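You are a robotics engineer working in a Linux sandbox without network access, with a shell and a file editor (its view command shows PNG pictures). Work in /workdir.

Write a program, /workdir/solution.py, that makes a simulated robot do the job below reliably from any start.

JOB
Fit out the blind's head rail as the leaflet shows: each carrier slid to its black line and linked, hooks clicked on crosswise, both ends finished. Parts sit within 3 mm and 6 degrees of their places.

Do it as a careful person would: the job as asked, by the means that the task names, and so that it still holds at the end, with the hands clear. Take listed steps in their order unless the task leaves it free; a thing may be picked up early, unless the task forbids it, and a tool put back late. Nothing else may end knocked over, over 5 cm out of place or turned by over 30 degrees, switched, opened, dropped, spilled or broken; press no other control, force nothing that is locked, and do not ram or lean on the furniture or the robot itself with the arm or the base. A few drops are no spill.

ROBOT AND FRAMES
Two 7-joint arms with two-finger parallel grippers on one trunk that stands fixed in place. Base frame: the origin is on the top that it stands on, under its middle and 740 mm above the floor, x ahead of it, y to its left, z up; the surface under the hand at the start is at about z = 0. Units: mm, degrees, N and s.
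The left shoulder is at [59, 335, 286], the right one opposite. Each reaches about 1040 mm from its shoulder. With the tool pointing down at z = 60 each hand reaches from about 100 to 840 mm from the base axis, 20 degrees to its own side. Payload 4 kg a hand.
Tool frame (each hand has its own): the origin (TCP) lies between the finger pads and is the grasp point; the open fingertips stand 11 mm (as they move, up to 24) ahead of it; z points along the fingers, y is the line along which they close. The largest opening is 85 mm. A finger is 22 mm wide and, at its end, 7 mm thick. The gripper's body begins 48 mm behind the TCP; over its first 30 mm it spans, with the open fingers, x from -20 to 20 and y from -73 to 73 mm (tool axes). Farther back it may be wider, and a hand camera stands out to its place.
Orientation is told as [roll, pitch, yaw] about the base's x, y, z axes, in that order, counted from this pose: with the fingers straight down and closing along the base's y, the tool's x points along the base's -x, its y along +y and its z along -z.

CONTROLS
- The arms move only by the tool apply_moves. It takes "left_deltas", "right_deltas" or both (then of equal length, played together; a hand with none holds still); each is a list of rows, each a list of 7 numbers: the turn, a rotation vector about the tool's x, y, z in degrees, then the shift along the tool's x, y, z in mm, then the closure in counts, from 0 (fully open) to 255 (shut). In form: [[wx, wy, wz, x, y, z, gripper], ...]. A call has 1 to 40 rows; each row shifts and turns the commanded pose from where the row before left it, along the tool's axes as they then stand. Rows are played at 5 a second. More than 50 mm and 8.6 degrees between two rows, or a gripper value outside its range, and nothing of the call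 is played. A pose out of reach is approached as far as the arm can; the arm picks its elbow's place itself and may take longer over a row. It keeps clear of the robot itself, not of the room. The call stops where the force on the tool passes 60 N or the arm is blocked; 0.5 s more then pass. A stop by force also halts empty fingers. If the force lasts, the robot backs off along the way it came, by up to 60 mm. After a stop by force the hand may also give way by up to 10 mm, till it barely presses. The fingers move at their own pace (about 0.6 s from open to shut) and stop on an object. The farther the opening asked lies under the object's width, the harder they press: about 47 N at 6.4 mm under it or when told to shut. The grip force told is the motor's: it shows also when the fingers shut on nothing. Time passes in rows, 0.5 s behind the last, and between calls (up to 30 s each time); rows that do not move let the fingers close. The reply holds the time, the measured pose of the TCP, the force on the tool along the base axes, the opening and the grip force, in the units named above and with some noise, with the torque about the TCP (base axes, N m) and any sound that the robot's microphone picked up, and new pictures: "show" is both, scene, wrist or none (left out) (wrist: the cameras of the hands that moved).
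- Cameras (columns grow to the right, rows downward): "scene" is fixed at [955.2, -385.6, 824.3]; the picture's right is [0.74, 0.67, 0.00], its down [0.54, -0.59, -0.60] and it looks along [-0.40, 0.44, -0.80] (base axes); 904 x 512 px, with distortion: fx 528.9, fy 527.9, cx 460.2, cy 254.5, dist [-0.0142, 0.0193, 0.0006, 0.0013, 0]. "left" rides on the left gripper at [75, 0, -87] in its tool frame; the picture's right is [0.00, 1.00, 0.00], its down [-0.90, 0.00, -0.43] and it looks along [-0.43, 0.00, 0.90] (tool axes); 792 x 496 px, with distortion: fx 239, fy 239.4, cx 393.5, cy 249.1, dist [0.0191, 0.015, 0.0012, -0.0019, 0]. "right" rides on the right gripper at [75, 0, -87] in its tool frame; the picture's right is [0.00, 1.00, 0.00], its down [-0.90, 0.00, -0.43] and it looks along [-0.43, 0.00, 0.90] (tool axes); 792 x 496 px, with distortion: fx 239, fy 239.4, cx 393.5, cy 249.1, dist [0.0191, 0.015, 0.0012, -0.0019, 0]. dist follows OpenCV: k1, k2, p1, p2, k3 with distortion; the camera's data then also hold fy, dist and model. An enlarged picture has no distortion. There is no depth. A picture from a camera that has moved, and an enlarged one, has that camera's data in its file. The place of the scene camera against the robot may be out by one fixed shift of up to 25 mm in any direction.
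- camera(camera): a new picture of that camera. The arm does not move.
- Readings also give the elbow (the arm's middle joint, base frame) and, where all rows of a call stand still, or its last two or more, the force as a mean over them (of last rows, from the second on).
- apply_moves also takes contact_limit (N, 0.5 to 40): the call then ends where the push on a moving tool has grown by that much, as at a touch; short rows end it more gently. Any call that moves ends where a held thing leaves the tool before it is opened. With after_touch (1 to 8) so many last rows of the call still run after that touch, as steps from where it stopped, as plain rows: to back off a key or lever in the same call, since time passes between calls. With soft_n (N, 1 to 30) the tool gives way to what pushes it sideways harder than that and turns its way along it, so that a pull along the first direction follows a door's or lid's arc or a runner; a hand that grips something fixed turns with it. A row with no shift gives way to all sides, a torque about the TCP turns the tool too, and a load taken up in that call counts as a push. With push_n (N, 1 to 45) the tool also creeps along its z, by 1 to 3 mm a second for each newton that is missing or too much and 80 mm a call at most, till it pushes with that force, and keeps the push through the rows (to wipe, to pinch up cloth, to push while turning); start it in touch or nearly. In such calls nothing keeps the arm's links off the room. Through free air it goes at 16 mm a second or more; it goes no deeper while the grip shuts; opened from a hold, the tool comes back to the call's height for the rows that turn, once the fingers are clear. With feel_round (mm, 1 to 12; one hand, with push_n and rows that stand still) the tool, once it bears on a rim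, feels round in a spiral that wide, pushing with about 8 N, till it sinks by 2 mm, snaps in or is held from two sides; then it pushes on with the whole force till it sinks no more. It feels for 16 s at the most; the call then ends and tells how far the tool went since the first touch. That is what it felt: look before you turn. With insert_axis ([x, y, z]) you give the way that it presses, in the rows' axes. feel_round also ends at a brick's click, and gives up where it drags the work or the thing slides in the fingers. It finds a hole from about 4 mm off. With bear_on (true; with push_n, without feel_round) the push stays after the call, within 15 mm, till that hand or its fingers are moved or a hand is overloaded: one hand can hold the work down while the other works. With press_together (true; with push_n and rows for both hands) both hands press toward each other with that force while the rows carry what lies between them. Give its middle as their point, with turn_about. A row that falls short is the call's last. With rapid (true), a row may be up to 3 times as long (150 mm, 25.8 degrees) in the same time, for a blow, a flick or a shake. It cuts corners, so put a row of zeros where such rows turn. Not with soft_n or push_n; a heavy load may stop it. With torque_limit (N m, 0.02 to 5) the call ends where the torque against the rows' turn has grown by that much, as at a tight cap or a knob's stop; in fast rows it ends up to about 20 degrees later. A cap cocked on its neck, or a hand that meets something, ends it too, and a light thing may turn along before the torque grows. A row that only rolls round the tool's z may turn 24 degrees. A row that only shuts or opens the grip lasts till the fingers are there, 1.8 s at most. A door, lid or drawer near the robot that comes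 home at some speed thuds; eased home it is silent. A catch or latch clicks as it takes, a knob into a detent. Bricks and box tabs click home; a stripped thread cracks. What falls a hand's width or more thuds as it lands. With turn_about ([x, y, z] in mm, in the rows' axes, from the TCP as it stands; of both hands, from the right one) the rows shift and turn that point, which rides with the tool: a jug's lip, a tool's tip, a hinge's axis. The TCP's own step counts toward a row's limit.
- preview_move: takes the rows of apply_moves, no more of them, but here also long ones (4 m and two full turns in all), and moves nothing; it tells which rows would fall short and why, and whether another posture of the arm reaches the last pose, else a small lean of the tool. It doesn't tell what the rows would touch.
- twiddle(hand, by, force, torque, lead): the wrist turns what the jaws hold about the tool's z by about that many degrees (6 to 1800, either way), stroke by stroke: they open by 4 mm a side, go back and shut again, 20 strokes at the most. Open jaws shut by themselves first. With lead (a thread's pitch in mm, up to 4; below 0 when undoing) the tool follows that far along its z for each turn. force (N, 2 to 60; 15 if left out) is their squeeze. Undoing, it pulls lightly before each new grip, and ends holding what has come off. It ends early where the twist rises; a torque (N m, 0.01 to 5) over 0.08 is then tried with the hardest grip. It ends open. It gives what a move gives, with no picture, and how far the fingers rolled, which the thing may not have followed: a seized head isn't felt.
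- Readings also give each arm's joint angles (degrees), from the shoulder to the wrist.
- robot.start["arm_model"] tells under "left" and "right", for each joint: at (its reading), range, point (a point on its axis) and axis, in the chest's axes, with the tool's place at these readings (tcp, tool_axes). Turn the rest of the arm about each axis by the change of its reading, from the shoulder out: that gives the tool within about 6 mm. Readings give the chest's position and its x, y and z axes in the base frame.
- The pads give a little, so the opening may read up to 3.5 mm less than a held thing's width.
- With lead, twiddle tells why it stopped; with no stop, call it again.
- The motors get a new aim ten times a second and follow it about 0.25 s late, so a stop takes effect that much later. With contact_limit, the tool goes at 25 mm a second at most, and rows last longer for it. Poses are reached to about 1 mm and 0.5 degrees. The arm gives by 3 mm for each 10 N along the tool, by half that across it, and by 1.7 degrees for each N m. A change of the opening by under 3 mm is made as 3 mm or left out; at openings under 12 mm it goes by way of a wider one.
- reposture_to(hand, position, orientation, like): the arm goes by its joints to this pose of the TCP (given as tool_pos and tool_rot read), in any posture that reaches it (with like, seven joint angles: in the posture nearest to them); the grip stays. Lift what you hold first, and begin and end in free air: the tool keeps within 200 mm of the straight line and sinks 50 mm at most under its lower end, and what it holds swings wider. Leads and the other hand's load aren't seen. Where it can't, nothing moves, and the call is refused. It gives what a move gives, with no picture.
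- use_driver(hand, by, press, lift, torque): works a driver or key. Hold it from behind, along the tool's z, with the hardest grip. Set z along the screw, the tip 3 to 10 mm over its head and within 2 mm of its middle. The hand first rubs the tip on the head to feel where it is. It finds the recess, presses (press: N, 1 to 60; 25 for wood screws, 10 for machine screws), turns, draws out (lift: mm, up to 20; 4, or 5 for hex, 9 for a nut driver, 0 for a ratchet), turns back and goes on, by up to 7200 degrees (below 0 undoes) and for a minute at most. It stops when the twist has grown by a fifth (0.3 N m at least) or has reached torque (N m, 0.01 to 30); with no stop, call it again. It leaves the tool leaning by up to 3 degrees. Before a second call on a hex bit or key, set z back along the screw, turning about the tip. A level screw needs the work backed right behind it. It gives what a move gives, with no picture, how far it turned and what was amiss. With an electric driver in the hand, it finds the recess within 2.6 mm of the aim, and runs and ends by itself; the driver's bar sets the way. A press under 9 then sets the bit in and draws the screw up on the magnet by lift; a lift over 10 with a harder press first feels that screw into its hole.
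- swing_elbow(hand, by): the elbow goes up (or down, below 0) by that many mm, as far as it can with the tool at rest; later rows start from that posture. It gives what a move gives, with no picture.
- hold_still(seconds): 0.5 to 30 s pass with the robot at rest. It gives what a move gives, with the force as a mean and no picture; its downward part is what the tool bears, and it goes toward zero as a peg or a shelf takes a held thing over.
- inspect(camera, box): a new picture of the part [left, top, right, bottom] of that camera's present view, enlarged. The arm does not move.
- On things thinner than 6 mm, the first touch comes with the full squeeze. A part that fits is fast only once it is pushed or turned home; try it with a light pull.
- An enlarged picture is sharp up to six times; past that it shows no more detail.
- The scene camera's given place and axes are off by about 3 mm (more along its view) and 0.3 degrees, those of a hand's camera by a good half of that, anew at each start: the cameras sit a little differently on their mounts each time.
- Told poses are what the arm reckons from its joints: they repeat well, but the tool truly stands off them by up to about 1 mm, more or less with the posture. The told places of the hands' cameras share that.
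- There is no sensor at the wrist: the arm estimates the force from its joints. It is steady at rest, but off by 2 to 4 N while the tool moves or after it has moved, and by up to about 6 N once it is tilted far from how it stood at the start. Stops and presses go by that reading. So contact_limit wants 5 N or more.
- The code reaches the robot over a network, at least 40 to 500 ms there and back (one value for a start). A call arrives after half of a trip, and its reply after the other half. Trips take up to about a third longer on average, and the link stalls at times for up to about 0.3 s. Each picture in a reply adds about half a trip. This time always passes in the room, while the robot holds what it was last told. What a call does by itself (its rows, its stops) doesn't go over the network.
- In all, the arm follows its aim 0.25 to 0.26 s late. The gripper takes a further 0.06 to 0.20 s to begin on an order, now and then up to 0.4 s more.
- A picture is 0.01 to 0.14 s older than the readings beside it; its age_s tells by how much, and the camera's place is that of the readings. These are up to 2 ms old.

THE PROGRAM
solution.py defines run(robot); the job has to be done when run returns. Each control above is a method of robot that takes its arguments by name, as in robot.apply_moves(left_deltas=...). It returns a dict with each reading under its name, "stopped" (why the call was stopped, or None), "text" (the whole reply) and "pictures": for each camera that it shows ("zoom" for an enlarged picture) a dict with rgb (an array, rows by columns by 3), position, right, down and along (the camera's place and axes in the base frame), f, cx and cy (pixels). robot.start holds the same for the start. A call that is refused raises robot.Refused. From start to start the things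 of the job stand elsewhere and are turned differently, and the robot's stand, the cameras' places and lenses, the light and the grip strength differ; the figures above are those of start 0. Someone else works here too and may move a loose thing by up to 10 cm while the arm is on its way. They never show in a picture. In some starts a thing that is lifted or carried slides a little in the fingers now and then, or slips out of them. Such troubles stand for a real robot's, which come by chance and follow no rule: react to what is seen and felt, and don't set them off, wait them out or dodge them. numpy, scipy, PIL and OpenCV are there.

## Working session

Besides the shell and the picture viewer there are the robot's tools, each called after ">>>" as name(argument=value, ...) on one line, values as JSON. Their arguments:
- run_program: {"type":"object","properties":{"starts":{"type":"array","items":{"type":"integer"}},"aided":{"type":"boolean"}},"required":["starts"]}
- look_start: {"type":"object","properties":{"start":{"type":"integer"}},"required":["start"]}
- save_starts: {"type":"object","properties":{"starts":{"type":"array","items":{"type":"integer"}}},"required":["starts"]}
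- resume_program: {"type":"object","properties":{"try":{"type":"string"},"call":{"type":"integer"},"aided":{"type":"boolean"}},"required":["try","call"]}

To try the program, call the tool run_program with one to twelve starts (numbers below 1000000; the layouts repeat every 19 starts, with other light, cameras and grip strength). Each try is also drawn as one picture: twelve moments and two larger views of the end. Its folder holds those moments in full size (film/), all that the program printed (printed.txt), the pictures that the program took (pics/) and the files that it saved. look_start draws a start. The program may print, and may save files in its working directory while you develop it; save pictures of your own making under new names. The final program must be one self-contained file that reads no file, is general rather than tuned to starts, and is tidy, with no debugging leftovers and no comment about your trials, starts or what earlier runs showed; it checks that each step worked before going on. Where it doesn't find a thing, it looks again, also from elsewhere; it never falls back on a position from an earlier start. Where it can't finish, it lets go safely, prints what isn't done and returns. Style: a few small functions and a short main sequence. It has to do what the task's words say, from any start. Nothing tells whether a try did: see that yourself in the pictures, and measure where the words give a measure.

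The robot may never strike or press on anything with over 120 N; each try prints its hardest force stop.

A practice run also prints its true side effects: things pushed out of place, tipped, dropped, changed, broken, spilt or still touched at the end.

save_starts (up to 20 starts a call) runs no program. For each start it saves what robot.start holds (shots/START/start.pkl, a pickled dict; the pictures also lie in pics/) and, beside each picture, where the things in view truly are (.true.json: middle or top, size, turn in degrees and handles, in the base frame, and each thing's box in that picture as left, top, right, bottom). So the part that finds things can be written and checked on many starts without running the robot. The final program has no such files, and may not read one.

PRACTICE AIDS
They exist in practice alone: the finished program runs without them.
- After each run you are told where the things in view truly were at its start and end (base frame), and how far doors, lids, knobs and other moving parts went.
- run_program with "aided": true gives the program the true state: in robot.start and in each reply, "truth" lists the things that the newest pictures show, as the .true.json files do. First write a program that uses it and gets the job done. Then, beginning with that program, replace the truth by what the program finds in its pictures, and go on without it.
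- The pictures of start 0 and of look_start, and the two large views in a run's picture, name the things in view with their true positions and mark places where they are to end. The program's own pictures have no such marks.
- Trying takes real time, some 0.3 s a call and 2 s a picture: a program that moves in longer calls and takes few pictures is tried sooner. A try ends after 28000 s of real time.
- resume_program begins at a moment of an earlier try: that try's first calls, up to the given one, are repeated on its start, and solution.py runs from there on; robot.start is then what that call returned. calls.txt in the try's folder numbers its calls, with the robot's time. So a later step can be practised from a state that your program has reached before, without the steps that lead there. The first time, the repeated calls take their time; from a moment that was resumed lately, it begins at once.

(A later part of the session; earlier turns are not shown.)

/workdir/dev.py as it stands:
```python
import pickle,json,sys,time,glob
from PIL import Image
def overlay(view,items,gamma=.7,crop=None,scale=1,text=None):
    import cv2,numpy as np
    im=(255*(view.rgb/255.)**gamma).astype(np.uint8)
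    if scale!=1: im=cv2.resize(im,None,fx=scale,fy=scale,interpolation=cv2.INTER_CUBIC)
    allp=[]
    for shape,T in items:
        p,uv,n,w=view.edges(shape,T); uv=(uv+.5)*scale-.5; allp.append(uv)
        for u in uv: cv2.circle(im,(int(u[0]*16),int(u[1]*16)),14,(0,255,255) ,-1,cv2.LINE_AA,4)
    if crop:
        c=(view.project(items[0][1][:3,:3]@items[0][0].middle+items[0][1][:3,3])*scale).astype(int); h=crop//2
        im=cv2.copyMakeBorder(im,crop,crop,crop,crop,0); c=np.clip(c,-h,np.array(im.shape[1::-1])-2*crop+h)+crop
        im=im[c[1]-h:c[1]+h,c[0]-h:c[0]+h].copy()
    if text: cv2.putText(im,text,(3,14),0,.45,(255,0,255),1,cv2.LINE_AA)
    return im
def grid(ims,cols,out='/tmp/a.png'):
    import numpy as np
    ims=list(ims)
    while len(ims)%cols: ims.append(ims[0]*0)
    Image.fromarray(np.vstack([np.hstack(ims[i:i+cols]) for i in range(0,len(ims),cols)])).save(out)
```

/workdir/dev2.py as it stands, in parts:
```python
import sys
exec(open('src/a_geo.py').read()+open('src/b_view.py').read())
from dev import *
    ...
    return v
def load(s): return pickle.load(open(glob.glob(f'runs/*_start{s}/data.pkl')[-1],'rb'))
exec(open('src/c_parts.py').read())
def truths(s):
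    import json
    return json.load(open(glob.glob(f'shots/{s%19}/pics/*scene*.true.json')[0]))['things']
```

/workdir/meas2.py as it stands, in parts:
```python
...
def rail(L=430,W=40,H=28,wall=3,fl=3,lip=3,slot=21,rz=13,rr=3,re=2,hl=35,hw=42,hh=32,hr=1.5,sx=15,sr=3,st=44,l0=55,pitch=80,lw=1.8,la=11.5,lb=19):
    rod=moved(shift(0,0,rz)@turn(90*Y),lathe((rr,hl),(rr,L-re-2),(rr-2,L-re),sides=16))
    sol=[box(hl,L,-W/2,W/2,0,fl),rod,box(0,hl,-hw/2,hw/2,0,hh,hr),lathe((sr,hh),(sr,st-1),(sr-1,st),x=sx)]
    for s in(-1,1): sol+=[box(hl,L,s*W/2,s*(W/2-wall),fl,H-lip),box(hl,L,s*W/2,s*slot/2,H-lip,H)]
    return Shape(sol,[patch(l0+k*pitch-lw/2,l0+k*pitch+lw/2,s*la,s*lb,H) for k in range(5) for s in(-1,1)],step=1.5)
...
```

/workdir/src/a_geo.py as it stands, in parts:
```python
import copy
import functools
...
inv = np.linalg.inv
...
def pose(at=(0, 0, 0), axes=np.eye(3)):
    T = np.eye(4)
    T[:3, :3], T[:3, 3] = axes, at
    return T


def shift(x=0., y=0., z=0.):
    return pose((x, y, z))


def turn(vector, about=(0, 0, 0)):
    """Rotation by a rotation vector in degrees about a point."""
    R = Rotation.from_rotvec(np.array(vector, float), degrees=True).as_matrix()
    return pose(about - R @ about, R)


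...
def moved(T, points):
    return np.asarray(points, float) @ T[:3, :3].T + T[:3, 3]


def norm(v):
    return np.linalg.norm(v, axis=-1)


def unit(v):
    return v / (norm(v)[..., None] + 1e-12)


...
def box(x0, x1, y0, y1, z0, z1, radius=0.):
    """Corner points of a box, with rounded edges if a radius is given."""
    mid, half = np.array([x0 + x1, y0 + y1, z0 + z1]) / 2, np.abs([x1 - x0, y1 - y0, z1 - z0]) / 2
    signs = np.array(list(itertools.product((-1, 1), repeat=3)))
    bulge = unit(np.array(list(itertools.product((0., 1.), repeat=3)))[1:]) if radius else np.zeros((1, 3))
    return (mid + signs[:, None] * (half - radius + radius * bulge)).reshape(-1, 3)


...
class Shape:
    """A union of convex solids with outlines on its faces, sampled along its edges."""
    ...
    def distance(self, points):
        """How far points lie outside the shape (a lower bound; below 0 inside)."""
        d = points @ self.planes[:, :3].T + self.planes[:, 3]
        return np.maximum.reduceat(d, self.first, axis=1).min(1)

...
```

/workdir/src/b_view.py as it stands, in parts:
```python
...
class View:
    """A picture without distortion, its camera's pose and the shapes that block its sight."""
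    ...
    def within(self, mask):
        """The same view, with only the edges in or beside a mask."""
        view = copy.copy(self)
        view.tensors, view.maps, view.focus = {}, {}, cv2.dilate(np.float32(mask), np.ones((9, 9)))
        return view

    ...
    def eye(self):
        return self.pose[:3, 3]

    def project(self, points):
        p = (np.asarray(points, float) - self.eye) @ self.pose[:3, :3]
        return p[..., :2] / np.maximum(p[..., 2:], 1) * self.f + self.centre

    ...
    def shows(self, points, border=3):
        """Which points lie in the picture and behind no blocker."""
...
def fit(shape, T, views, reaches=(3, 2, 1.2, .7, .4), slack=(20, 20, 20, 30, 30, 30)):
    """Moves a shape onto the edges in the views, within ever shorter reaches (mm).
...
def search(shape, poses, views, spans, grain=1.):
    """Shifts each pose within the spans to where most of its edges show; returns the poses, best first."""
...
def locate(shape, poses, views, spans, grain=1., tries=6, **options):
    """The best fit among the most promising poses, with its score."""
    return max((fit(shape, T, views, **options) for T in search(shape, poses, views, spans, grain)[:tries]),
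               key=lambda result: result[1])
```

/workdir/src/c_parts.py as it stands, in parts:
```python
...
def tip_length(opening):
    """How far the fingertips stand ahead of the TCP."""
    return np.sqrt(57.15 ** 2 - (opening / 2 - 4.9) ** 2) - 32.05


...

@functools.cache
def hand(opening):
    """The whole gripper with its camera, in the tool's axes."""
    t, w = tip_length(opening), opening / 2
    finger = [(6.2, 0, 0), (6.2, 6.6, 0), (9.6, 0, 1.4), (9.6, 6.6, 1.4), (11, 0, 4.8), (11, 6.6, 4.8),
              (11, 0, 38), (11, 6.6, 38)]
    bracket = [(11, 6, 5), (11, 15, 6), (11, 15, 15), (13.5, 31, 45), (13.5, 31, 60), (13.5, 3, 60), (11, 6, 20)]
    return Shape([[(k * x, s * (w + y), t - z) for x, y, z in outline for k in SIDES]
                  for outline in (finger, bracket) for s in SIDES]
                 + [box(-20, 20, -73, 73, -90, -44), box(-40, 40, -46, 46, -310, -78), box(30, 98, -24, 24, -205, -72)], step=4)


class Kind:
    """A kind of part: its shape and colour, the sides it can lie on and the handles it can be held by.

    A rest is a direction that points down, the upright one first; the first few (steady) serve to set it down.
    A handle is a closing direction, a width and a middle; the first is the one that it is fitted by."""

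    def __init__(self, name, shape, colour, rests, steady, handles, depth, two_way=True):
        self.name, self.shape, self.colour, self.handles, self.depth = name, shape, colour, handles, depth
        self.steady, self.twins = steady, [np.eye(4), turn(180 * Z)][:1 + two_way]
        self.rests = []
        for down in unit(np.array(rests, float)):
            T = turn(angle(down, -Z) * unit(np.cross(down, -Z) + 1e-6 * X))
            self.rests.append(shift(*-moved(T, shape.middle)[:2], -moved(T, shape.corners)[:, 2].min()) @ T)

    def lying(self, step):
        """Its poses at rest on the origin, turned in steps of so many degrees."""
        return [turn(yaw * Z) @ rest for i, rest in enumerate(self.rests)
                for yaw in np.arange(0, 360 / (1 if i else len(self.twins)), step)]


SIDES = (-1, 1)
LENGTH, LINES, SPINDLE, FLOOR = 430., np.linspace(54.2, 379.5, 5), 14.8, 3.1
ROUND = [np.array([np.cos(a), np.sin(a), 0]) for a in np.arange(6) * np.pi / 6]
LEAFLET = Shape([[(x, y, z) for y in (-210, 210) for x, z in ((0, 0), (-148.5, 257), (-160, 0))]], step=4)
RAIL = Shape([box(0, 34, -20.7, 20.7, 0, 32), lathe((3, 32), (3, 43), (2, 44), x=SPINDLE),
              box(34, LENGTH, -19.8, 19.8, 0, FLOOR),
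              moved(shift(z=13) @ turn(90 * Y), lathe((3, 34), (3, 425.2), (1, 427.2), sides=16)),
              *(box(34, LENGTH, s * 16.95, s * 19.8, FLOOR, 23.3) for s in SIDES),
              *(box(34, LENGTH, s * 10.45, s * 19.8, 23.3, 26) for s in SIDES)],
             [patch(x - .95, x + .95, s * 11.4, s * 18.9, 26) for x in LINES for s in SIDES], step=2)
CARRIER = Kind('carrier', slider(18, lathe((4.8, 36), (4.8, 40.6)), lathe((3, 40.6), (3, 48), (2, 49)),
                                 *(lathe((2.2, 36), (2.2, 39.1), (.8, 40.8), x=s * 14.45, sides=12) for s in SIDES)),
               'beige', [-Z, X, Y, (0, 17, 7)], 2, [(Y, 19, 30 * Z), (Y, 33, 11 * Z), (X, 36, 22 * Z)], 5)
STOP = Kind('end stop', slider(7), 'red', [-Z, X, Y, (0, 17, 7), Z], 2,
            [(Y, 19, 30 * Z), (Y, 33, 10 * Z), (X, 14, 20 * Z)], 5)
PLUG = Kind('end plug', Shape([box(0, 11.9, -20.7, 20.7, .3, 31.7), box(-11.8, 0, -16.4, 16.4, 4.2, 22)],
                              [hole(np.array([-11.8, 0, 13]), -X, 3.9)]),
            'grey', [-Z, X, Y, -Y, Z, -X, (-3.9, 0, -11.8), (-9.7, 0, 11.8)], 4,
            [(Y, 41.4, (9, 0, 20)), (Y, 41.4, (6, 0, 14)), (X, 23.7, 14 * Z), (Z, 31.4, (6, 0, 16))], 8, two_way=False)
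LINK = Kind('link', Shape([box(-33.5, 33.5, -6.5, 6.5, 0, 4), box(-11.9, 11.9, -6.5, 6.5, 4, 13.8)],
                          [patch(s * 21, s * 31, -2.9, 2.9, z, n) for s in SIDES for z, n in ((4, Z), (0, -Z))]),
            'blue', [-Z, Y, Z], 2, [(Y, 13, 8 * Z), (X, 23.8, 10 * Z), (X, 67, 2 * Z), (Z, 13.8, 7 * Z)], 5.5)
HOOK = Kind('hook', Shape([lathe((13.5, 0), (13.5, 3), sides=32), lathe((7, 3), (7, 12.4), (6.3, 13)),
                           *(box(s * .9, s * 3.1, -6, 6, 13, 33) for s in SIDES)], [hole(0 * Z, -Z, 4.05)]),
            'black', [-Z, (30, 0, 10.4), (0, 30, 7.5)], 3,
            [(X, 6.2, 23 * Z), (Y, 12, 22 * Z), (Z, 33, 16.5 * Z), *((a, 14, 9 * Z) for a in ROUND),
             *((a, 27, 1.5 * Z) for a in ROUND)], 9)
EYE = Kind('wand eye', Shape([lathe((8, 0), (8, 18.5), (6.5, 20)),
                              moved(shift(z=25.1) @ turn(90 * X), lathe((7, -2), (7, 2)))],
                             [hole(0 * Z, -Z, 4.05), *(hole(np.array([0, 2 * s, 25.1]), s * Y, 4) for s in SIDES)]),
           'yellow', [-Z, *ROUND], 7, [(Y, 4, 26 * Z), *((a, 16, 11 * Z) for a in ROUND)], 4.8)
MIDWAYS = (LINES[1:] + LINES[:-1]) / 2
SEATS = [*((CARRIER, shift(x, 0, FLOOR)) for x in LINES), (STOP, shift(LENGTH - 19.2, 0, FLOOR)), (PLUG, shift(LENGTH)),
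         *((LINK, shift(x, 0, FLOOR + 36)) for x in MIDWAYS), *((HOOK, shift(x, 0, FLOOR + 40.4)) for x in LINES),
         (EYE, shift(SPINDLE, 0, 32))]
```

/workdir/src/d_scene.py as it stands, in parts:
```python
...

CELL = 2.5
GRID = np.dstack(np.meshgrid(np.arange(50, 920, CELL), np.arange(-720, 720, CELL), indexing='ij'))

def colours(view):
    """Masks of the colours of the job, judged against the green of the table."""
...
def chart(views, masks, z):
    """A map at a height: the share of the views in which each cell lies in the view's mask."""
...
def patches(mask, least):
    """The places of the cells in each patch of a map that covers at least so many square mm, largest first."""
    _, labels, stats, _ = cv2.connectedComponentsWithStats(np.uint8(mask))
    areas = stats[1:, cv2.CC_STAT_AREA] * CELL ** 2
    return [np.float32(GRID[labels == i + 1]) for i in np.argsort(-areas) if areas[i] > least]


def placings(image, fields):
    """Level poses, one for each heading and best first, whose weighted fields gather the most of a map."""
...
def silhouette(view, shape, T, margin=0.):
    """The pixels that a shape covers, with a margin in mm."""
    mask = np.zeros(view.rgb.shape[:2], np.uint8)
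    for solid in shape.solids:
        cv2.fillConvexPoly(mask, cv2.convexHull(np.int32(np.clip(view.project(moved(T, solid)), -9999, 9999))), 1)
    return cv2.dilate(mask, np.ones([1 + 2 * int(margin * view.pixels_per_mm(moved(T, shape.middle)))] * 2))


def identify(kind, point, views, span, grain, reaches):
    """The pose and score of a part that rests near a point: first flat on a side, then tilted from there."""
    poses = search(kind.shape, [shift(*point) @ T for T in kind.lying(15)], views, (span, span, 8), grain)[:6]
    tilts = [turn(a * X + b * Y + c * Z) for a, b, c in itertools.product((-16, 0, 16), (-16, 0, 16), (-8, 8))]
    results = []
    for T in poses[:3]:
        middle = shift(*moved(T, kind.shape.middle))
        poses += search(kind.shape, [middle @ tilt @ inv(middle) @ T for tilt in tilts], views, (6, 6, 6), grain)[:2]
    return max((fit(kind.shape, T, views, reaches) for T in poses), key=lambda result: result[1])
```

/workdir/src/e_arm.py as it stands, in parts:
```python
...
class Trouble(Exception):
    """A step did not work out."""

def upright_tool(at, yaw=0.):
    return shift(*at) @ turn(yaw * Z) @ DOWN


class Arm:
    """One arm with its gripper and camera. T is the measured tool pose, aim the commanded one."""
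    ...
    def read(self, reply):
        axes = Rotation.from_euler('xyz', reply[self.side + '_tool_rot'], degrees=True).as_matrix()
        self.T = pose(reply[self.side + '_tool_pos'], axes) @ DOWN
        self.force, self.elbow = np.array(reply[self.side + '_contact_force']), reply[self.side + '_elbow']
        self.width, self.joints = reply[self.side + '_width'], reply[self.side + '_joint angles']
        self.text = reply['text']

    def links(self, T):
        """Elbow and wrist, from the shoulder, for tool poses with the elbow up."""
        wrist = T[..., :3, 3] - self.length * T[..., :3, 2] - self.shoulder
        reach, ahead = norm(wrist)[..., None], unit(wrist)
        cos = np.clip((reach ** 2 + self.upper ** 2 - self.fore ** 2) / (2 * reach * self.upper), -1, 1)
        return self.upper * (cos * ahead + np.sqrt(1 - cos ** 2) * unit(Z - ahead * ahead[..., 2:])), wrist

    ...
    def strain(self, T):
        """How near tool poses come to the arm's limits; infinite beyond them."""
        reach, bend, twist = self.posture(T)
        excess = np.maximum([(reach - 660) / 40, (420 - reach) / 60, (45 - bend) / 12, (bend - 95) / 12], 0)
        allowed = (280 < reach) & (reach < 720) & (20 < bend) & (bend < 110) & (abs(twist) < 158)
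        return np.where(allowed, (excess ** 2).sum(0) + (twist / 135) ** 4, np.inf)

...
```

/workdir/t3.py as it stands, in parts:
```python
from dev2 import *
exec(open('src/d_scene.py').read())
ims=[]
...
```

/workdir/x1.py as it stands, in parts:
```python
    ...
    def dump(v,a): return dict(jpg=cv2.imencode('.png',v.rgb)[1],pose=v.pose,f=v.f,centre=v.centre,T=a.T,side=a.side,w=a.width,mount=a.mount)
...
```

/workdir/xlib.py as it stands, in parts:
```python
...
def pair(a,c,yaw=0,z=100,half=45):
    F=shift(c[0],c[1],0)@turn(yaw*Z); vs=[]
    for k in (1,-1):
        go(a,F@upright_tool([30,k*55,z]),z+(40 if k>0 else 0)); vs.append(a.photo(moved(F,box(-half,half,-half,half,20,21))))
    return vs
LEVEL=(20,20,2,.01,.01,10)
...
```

```bash
cd /workdir && python - <<'EOF'
s=open('src/c_parts.py').read()
a=s.index('@functools.cache\ndef hand'); b=s.index('class Kind')
s=s[:a]+'''@functools.cache
def hand(opening, whole=True):
    """The gripper in the tool's axes: whole, or just what its own camera can see."""
    pad = [(x, y, z) for x, z in ((6.2, 0), (9.6, 1.4), (11, 4.8), (11, 38)) for y in (0, 6.6)]
    lever = [(11, 6, 20), (11, 6.6, 6), (11, 15, 14), (13.5, 31, 45), (13.5, 31, 60), (13.5, 3, 60)]
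    fingers = [[(k * x, s * (opening / 2 + y), tip_length(opening) - z) for x, y, z in outline for k in SIDES]
               for outline in (pad, lever) for s in SIDES]
    body = [box(-40, 40, -46, 46, -310, -78), box(30, 98, -24, 24, -205, -72)]
    return Shape(fingers + [box(-20, 20, -73, 73, -90, -44)] + body * whole, step=4)


'''+s[b:]
s=s.replace('''            [(X, 6.2, 23 * Z), (Y, 12, 22 * Z), (Z, 33, 16.5 * Z), *((a, 14, 9 * Z) for a in ROUND),
             *((a, 27, 1.5 * Z) for a in ROUND)], 9)''','''            [(X, 6.2, 23 * Z), (Y, 12, 21 * Z), *((ROUND[i], 13.5, 21 * Z) for i in (1, 2, 4, 5)),
             (Z, 33, 16.5 * Z), (X, 27, 1.5 * Z), (Y, 27, 1.5 * Z)], 9)''')
s=s.replace('''    def lying(self, step):
        """Its poses at rest on the origin, turned in steps of so many degrees."""
        return [turn(yaw * Z) @ rest for i, rest in enumerate(self.rests)
                for yaw in np.arange(0, 360 / (1 if i else len(self.twins)), step)]
''','''    def lying(self, step, sides=None):
        """Its poses at rest on the origin, turned in steps of so many degrees."""
        return np.array([turn(yaw * Z) @ rest for rest in self.rests[:sides] for yaw in range(0, 360, step)])
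''')
s=s.replace('''MIDWAYS =''','''SLIDERS = CARRIER, STOP, PLUG
LANE = Shape([box(LENGTH, LENGTH + 62, -40, 40, -5, 60)], step=4)
MIDWAYS =''')
open('src/c_parts.py','w').write(s)

s=open('src/a_geo.py').read()
s+='''

def gap(shape, T, other, U):
    """About how far apart two placed shapes are; below 0 where they overlap."""
    M = inv(T) @ U
    rough = max(shape.distance(moved(M, [other.middle]))[0] - other.radius,
                other.distance(moved(inv(M), [shape.middle]))[0] - shape.radius)
    if rough > 25:
        return rough
    return min(shape.distance(moved(M, other.points)).min(), other.distance(moved(inv(M), shape.points)).min())


def best(results):
    """The pose and score with the highest score."""
    return max(results, key=lambda result: result[1])
'''
open('src/a_geo.py','w').write(s)
s=open('src/b_view.py').read()
s=s.replace('''    return max((fit(shape, T, views, **options) for T in search(shape, poses, views, spans, grain)[:tries]),
               key=lambda result: result[1])''','''    return best(fit(shape, T, views, **options) for T in search(shape, poses, views, spans, grain)[:tries])''')
open('src/b_view.py','w').write(s)

s=open('src/d_scene.py').read()
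s=s[:s.index('def identify')]
s+='''def identify(shape, poses, views, spans, grain, reaches, breadth):
    """The pose and score of a part: the likeliest of the poses are also tried at a tilt."""
    poses = search(shape, poses, views, spans, 2.)[:breadth]
    tilts = [turn(a * X + b * Y + c * Z) for a, b, c in itertools.product((-16, 0, 16), (-16, 0, 16), (-7, 7))]
    for T in list(poses):
        middle = shift(*moved(T, shape.middle))
        poses += search(shape, [middle @ tilt @ inv(middle) @ T for tilt in tilts], views, (6, 6, 6), grain)[:1]
    return best(fit(shape, T, views, reaches) for T in poses)


def find_rail(views, whites, greens):
    """Two white lips with a block at one end, amid the green."""
    fields = [(-215, 215, 10, 20, 1), (-215, -181, 0, 10, 1), (-215, 215, 25, 35, -.5),
              (-235, -218, 0, 20, -1), (218, 235, 10, 20, -1)]
    T = placings(chart(views, whites, 26) - chart(views, greens, 26), fields)[0]
    poses = [T @ turn(a * Z) @ shift(-LENGTH / 2) for a in (-1, 0, 1, 179, 180, 181)]
    return locate(RAIL, poses, views, (10, 10, 0), 1.5, 4, reaches=(4, 3, 2, 1.4), slack=LEVEL)


def find_leaflet(views, plains, greens):
    """A wide colourless field with a straight front edge."""
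    fields = [(-100, 0, 0, 210, .3), (3, 15, 0, 225, -2), (-30, 0, 213, 240, -2)]
    T = placings(chart(views, plains, 0) - chart(views, greens, 0), fields)[0]
    return fit(LEAFLET, T, views, (8, 5, 3), LEVEL)


def find_table(views, greens):
    """A map of how far each cell lies inside the table's edge."""
    cells = patches(cv2.erode(np.uint8(chart(views, greens, 0) > .7), np.ones((3, 3))), 0)[0]
    outline = np.int32((cv2.convexHull(cells) - GRID[0, 0])[..., ::-1] / CELL)
    inside = cv2.fillConvexPoly(np.zeros(GRID.shape[:2], np.uint8), outline, 1)
    return CELL * cv2.distanceTransform(inside * (norm(GRID) > 130), cv2.DIST_L2, 5)


def find_boards(views, woods, table):
    """The shapes of the boards that lie on the table."""
    cells = cv2.erode(np.uint8((chart(views, woods, BOARD) > .6) & (table > 3)), np.ones((2, 2)))
    outlines = [cv2.boxPoints(cv2.minAreaRect(p))
                for p in patches(cv2.morphologyEx(cells, cv2.MORPH_CLOSE, np.ones((9, 9))), 8000)]
    return [Shape([[(*(p + 3 * unit(p - o.mean(0))), z) for p in o for z in (-9, BOARD)]], step=4) for o in outlines]
'''
s=s.replace("CELL = 2.5\n","CELL, BOARD, LEVEL = 2.5, 8., (20, 20, .01, .01, .01, 10)\n")
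open('src/d_scene.py','w').write(s)
EOF
cat > src/f_bench.py <<'EOF'


# ---------------------------------------------------------------- what lies where

class Part:
    """A loose part: its kind, its pose and the arms that have seen it from close by."""

    def __init__(self, kind, T):
        self.kind, self.T, self.seen_by = kind, T, set()

    @property
    def middle(self):
        return moved(self.T, self.kind.shape.middle)


class Bench:
    """All that is known of the work place. fitted holds the pose in the rail of each step's part."""

    def __init__(self, robot):
        self.arms = [Arm(robot, side) for side in ('left', 'right')]
        self.busy, self.setbacks = self.arms[0], 0
        self.rail = self.leaflet = self.table = None
        self.boards, self.loose, self.fitted = [], [], {}

    def assembly(self, without=None):
        """The placed shapes of the rail and of the parts in it."""
        parts = [(SEATS[step][0].shape, self.rail @ T) for step, T in self.fitted.items() if step != without]
        return [(RAIL, self.rail)] + parts

    def others(self, part=None):
        return [(p.kind.shape, p.T) for p in self.loose if p is not part]

    def resting(self, kind, point):
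        """Poses of a part that lies at a point, on the table or a board, or on the rail if that is near."""
        on_rail = RAIL.distance(moved(inv(self.rail), [[*point[:2], 20]]))[0] < 20
        return [shift(*point[:2], z) @ T for z in (4, 22, 38)[:1 + 2 * on_rail] for T in kind.lying(15)]

    def take_stock(self, views):
        """Finds the table, the boards, the leaflet, the rail and the loose parts in views from above."""
        masks = {name: [c[name] for c in found] for found in [[colours(v) for v in views]] for name in found[0]}
        if self.leaflet is None:
            leaflet, score = find_leaflet(views, masks['plain'], masks['table'])
            require(score > .6, 'the leaflet was not found')
            self.leaflet, self.table = leaflet, find_table(views, masks['table'])
            self.boards = find_boards(views, masks['wood'], self.table)
        for view in views:
            view.blockers = [(LEAFLET, self.leaflet)]
        self.rail, score = find_rail(views, masks['white'], masks['table'])
        require(score > .35, 'the rail was not found')
        known = self.assembly() + [(LEAFLET, self.leaflet)]
        free = [1 - np.max([silhouette(view, *thing, 3) for thing in known], 0) for view in views]
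        self.loose = []
        for kind in (CARRIER, STOP, LINK, EYE, PLUG, HOOK):
            count = sum(k is kind and step not in self.fitted for step, (k, _) in enumerate(SEATS))
            self.find_parts(kind, count, views, masks[kind.colour], free)

    def find_parts(self, kind, count, views, masks, free):
        """Fits a kind's shape to the strongest spots of its colour; free marks the pixels still unexplained."""
        allowed = self.table > 0
        for _ in range(count + 4 * bool(count)):
            left = [mask * f for mask, f in zip(masks, free)]
            spots = [weight * allowed * cv2.GaussianBlur(chart(views, left, z), (0, 0), kind.shape.radius / 4 / CELL)
                     for z, weight in ((kind.shape.middle[2], 1), (48, .7))]
            point = np.r_[GRID.reshape(-1, 2)[np.max(spots, 0).argmax()], 10]
            if not count or np.max(spots) < .15:
                return
            central = sorted(zip(views, left), key=lambda pair: -norm(pair[0].project(point) - pair[0].rgb.shape[1::-1] * np.array(.5)))
            near = {tuple(view.eye // 50): view.within(mask) for view, mask in central if view.shows(point[None], 10)[0]}
            near = sorted(near.values(), key=lambda view: norm(view.eye - point))[:3]
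            T, score = identify(kind.shape, self.resting(kind, point), near, (14, 14, 6), 2., (4, 3, 2, 1.4), 5) if near else (0, 0)
            allowed &= norm(GRID - point[:2]) > 10
            if score > .3:
                self.loose.append(Part(kind, T))
                count -= 1
                for view, f in zip(views, free):
                    f *= 1 - silhouette(view, kind.shape, T, 3)

    def headroom(self, arm, tool, opening=60):
        """How far an arm with its tool at a pose stays from the leaflet, beyond what is needed."""
        elbow, wrist = arm.links(tool)
        bones = arm.shoulder + np.vstack([np.linspace(elbow / 4, elbow, 6), np.linspace(elbow, wrist, 6)])
        return min(gap(hand(opening), tool, LEAFLET, self.leaflet) - 8,
                   LEAFLET.distance(moved(inv(self.leaflet), bones)).min() - 60)

    def spots(self, part):
        """Free, level places to set a part down, each with its room, well spread and roomiest first."""
        points = np.insert(GRID[::8, ::8].reshape(-1, 2), 2, 4, axis=1)
        room = np.minimum(self.table[::8, ::8].ravel() - 35, 110)
        for board in self.boards:
            edge = board.distance(points * [1, 1, 0] + 0) if False else (points @ board.planes[:, :3].T + board.planes[:, 3])[:, abs(board.planes[:, 2]) < .1].max(1)
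            room, points[:, 2] = np.minimum(room, abs(edge) + 15), np.where(edge < 0, BOARD + 4, points[:, 2])
        for shape, T in self.others(part) + [(RAIL, self.rail), (LANE, self.rail)]:
            room = np.minimum(room, shape.distance(moved(inv(T), points)))
        x, y, _ = moved(inv(self.leaflet), points).T
        room = np.minimum(room, np.maximum(x - 30, abs(y) - 260))
        room[np.min([norm(points - arm.shoulder * [1, 1, 0]) for arm in self.arms], 0) > 680] = 0
        spots = []
        while room.max() > part.kind.shape.radius + 20:
            spots.append((points[room.argmax()] - 4 * Z, room.max()))
            room[norm(points - spots[-1][0]) < 95] = 0
        return spots
EOF
python - <<'EOF'
s=open('/workdir/src/f_bench.py').read()
s=s.replace("""            edge = board.distance(points * [1, 1, 0] + 0) if False else (points @ board.planes[:, :3].T + board.planes[:, 3])[:, abs(board.planes[:, 2]) < .1].max(1)
""","""            sides = board.planes[abs(board.planes[:, 2]) < .1]
            edge = (points @ sides[:, :3].T + sides[:, 3]).max(1)
""")
open('/workdir/src/f_bench.py','w').write(s)
s=open('/workdir/src/e_arm.py').read()
s=s.replace('''def upright_tool''','''def require(condition, otherwise):
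    if not condition:
        raise Trouble(otherwise)


def upright_tool''')
open('/workdir/src/e_arm.py','w').write(s)
EOF
cat > src/g_plan.py <<'EOF'


# ---------------------------------------------------------------- choosing grips

SPARE = 9.
Grip = collections.namedtuple('Grip', 'T width cost')
Move = collections.namedtuple('Move', 'cost part arm grip goal final')


@functools.cache
def grips(kind):
    """The ways to hold a part, as tool poses in its axes; the first two are those that it is fitted with."""
    found = []
    for rank, (axis, width, middle) in enumerate(kind.handles):
        places = [(0, kind.depth, 0)] * (rank == 0)
        for tilt, depth, aside in places + list(itertools.product(range(0, 360, 15), (2.5, 5, 9), (0, -6, 6))):
            z = turn(tilt * axis)[:3, :3] @ (X if axis[2] else -Z)
            T = pose(middle, np.c_[np.cross(axis, z), axis, z]) @ shift(aside, 0, depth - tip_length(width))
            if all(gap(hand(round(width + spare), False), T, kind.shape, np.eye(4)) > .7 for spare in (3, SPARE)):
                cost = .12 * rank + 2.5 / depth + abs(aside) / 25 if found else 0
                found += [Grip(T, width, cost), Grip(T @ turn(180 * Z), width, cost)]
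    return found


@functools.cache
def extremes(kind):
    """The corners of the hand in the part's axes, for each grip."""
    return np.array([np.insert(moved(g.T, hand(round(g.width)).corners), 3, 1, axis=1) for g in grips(kind)])


def reach_costs(bench, kind, poses, floors):
    """For each arm, pose and grip: the cost of holding the part there, by posture and by room above the floor."""
    rows, which = np.unique((poses[:, 2] - np.outer(floors, (0, 0, 0, 1))).round(2), axis=0, return_inverse=True)
    lowest = (extremes(kind) @ rows.T).min(1).T[which.ravel()]
    n, g = np.nonzero(lowest > 1.3)
    tools = np.float32(poses)[n] @ np.float32([grip.T for grip in grips(kind)])[g]
    costs = np.full((2, *lowest.shape), np.inf, np.float32)
    for cost, arm in zip(costs, bench.arms):
        cost[n, g] = .6 * arm.strain(tools) + 2 * (1 + tools[:, 2, 2]) ** 2 + .3 * np.maximum(3 - lowest[n, g], 0)
    return costs


def hand_gaps(things, tool, width):
    """How near the open hand comes to each thing on its way in to a tool pose."""
    shape = hand(round(width + SPARE))
    return np.array([min(gap(shape, tool @ shift(z=-back), *thing) for back in (0, 15, 30)) for thing in things])


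def crowding(bench, arm, part, tool, width):
    """The cost of the hand's nearness to the other things at a tool pose."""
    things = bench.others(part) + bench.assembly() + [(board, shift(z=-1)) for board in bench.boards]
    least = min(hand_gaps(things, tool, width).min(), bench.headroom(arm, tool, round(width + SPARE)))
    return .4 * max(4 - least, 0) + (least < .8) * (12 - 4 * least)


def plan(bench, parts, goals=()):
    """The first move on the cheapest way of one of the parts to a goal, or without goals to a free place.

    The way may lead over free places, where the part is taken anew, by either arm or by another grip."""
    kind, spots = parts[0].kind, bench.spots(parts[0] if len(parts) == 1 else None)
    lying, holds, first = kind.lying(30, kind.steady), grips(kind), len(parts) + len(goals)
    poses = np.array([p.T for p in parts] + list(goals) + [shift(*at) @ T for at, _ in spots for T in lying])
    near = np.mean([p.middle for p in parts], 0)
    tolls = np.r_[np.zeros(first), np.repeat([2.5 + norm(at - near) / 600 - room / 110 for at, room in spots], len(lying))]
    costs = reach_costs(bench, kind, poses, np.r_[np.zeros(first), np.repeat([at[2] for at, _ in spots], len(lying))])
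    costs[:, len(parts):first, 2:] = np.inf
    for n, g in itertools.product(range(len(parts), first), (0, 1)):
        if kind in SLIDERS and (poses[n] @ holds[g].T)[:3, 0] @ bench.rail[:3, 0] > 0:
            costs[:, n, g] = np.inf
    whim = np.random.default_rng(bench.setbacks).random(len(holds)) * min(bench.setbacks, 3) / 2
    grip_costs = np.float32([g.cost for g in holds] + whim)
    switch = np.array([.8 * (arm is not bench.busy) for arm in bench.arms])
    ends = np.full(len(poses), np.inf, np.float32)
    ends[len(parts):first] = 0
    if not len(goals):
        ends[first:] = tolls[first:] + 1.5 * (poses[first:, 2, 2] < .99)
    checked = set()
    while True:
        values = ends.copy()
        for _ in range(4 if len(goals) else 1):
            onward = (costs + values[:, None]).min(1) + grip_costs
            reached = values.copy()
            values[first:] = np.minimum(values, (costs + onward[:, None]).min((0, 2)) + tolls)[first:]
        totals = costs[:, :len(parts)] + onward[:, None] + switch[:, None, None]
        a, p, g = np.unravel_index(totals.argmin(), totals.shape)
        require(np.isfinite(totals.min()), f'no way was found to take the {kind.name}')
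        n = (costs[a, :, g] + reached).argmin()
        b, h = np.unravel_index((costs[:, n] + onward).argmin(), onward.shape)
        new = {(a, p, g), (a, n, g), *[(b, n, h)] * (n >= first and len(goals) > 0)} - checked
        if not new:
            return Move(totals.min(), parts[p], bench.arms[a], holds[g], poses[n], n < first)
        checked |= new
        for a, n, g in new:
            arm, tool = bench.arms[a], poses[n] @ holds[g].T
            if len(parts) <= n < first:
                costs[a, n, g] += max(-bench.headroom(arm, tool, round(holds[g].width + SPARE)), 0)
            else:
                costs[a, n, g] += crowding(bench, arm, parts[p], tool, holds[g].width)
EOF
sed -i 's/^import copy/import collections\nimport copy/' src/a_geo.py
cat > off.py <<'EOF'
import os; os.environ['OPENBLAS_NUM_THREADS']='1'
import glob,sys
exec(''.join(open(f).read() for f in sorted(glob.glob('src/*.py'))))
from dev import *
np.set_printoptions(precision=2,suppress=True,linewidth=170)
def mkview(d):
    v=View.__new__(View); v.rgb=cv2.imdecode(d['jpg'],1); v.f=d['f']; v.centre=d['centre']; v.pose=d['pose']; v.blockers=[]; v.tensors={}; v.maps={}; v.d=d; v.focus=None
    return v
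def load(s): return pickle.load(open(glob.glob(f'runs/*_start{s}/data.pkl')[-1],'rb'))
def truths(s): return json.load(open(glob.glob(f'shots/{s%19}/pics/*scene*.true.json')[0]))['things']
KINDS={k.name:k for k in (CARRIER,STOP,PLUG,LINK,HOOK,EYE)}
class Rb: pass
def bench_of(s,fresh=False):
    d=load(s); r=Rb(); r.start=d['start']; b=Bench(r); f=f'/tmp/bench{s}.pkl'
    if fresh or not os.path.exists(f):
        b.take_stock([mkview(x) for x in d['survey']])
        pickle.dump((b.rail,b.leaflet,b.table,[x.solids for x in b.boards],[(p.kind.name,p.T) for p in b.loose]),open(f,'wb'))
    b.rail,b.leaflet,b.table,bs,ls=pickle.load(open(f,'rb')); b.boards=[Shape(x,step=4) for x in bs]; b.loose=[Part(KINDS[n],T) for n,T in ls]
    return b
def draw(b,extra=(),sc=.55):
    im=np.zeros((int(900*sc),int(1400*sc),3),np.uint8)
    px=lambda p: np.int32((np.asarray(p)[...,1::-1]+[700,0])*sc)
    t=cv2.resize(np.uint8(b.table>0),None,fx=CELL*sc,fy=CELL*sc); t=t[:im.shape[0]-int(50*sc),int(20*sc):int(20*sc)+im.shape[1]]; im[int(50*sc):int(50*sc)+t.shape[0]][t>0]=(40,80,40)
    def put(shape,T,c):
        for so in shape.solids: cv2.fillConvexPoly(im,cv2.convexHull(px(moved(T,so))),c)
    for x in b.boards: put(x,np.eye(4),(130,90,40))
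    put(LEAFLET,b.leaflet,(150,150,150))
    for sh,T in b.assembly(): put(sh,T,(255,255,255))
    C=dict(beige=(240,220,150),red=(255,0,0),grey=(180,180,200),blue=(60,100,255),black=(0,0,0),yellow=(255,255,0))
    for p in b.loose: put(p.kind.shape,p.T,C[p.kind.colour])
    for at,room in extra: cv2.circle(im,tuple(map(int,px(at))),int(room*sc/3),(0,255,255))
    return im
EOF
cat > t6.py <<'EOF'
from off import *
ims=[]
for s in map(int,sys.argv[2:]):
    t0=time.time(); b=bench_of(s,True)
    bad=[]
    for t in truths(s)[1:]:
        e=min(norm(p.middle-t['centre']) for p in b.loose if p.kind.name.split()[-1] in t['name'])
        if e>7: bad.append((t['name'][-5:],round(e)))
    print(s,round(time.time()-t0),len(b.loose),moved(b.rail,[215,0,22])-truths(s)[0]['centre'],[np.sort(cv2.minAreaRect(np.float32(x.corners[:,:2]))[1]).round() for x in b.boards],bad)
    ims.append(cv2.resize(draw(b,b.spots(b.loose[0])),None,fx=.6,fy=.6,interpolation=cv2.INTER_AREA))
grid(ims,4,sys.argv[1])
EOF
python t6.py /tmp/a.png $(seq 57 68) > /tmp/o1 2>&1 & python t6.py /tmp/b.png $(seq 69 75) > /tmp/o2 2>&1; wait; cat /tmp/o1 /tmp/o2
```

```text
57 11 17 [ 0.33  0.57 -0.02] [array([171., 293.]), array([172., 291.])] []
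58 11 17 [-0.85 -1.6   0.01] [array([173., 293.]), array([174., 292.])] []
59 11 17 [-1.08  0.11 -0.01] [array([168., 290.]), array([171., 290.])] []
60 11 17 [ 1.5   0.69 -0.  ] [array([173., 295.]), array([178., 295.])] [(' plug', 11), (' hook', 8)]
61 11 17 [-0.58 -0.86  0.  ] [array([171., 291.]), array([171., 290.])] []
62 11 17 [-0.77 -0.5   0.  ] [array([173., 292.]), array([173., 308.])] []
63 11 17 [-0.08  1.4   0.  ] [array([173., 294.]), array([171., 290.])] [(' link', 10)]
64 10 17 [-2.02 -0.76  0.01] [array([171., 290.]), array([182., 293.])] [(' plug', 526), (' hook', 69)]
65 10 17 [-0.41 -0.37 -0.02] [array([171., 293.]), array([173., 293.])] []
66 11 17 [-0.49 -0.12  0.  ] [array([173., 290.]), array([171., 290.])] []
67 11 17 [-0.48 -0.01  0.01] [array([171., 293.]), array([173., 290.])] [(' plug', 8)]
68 11 17 [-1.74 -0.84 -0.03] [array([168., 290.]), array([173., 303.])] [(' link', 10)]
69 11 17 [-0.19 -3.1   0.01] [array([173., 293.]), array([172., 303.])] [(' plug', 17)]
70 11 17 [-0.   -1.19  0.  ] [array([171., 290.]), array([171., 293.])] []
71 11 17 [ 0.15 -0.15 -0.  ] [array([168., 290.]), array([171., 290.])] []
72 11 17 [-0.77  0.3   0.  ] [array([172., 293.]), array([173., 293.])] [(' hook', 17)]
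73 11 17 [-0.04 -0.77 -0.01] [array([174., 296.]), array([168., 290.])] []
74 11 17 [-0.46  0.15  0.  ] [array([173., 290.]), array([173., 296.])] [(' hook', 10)]
75 11 17 [-0.05 -0.35  0.  ] [array([171., 293.]), array([173., 293.])] [(' link', 8)]
```

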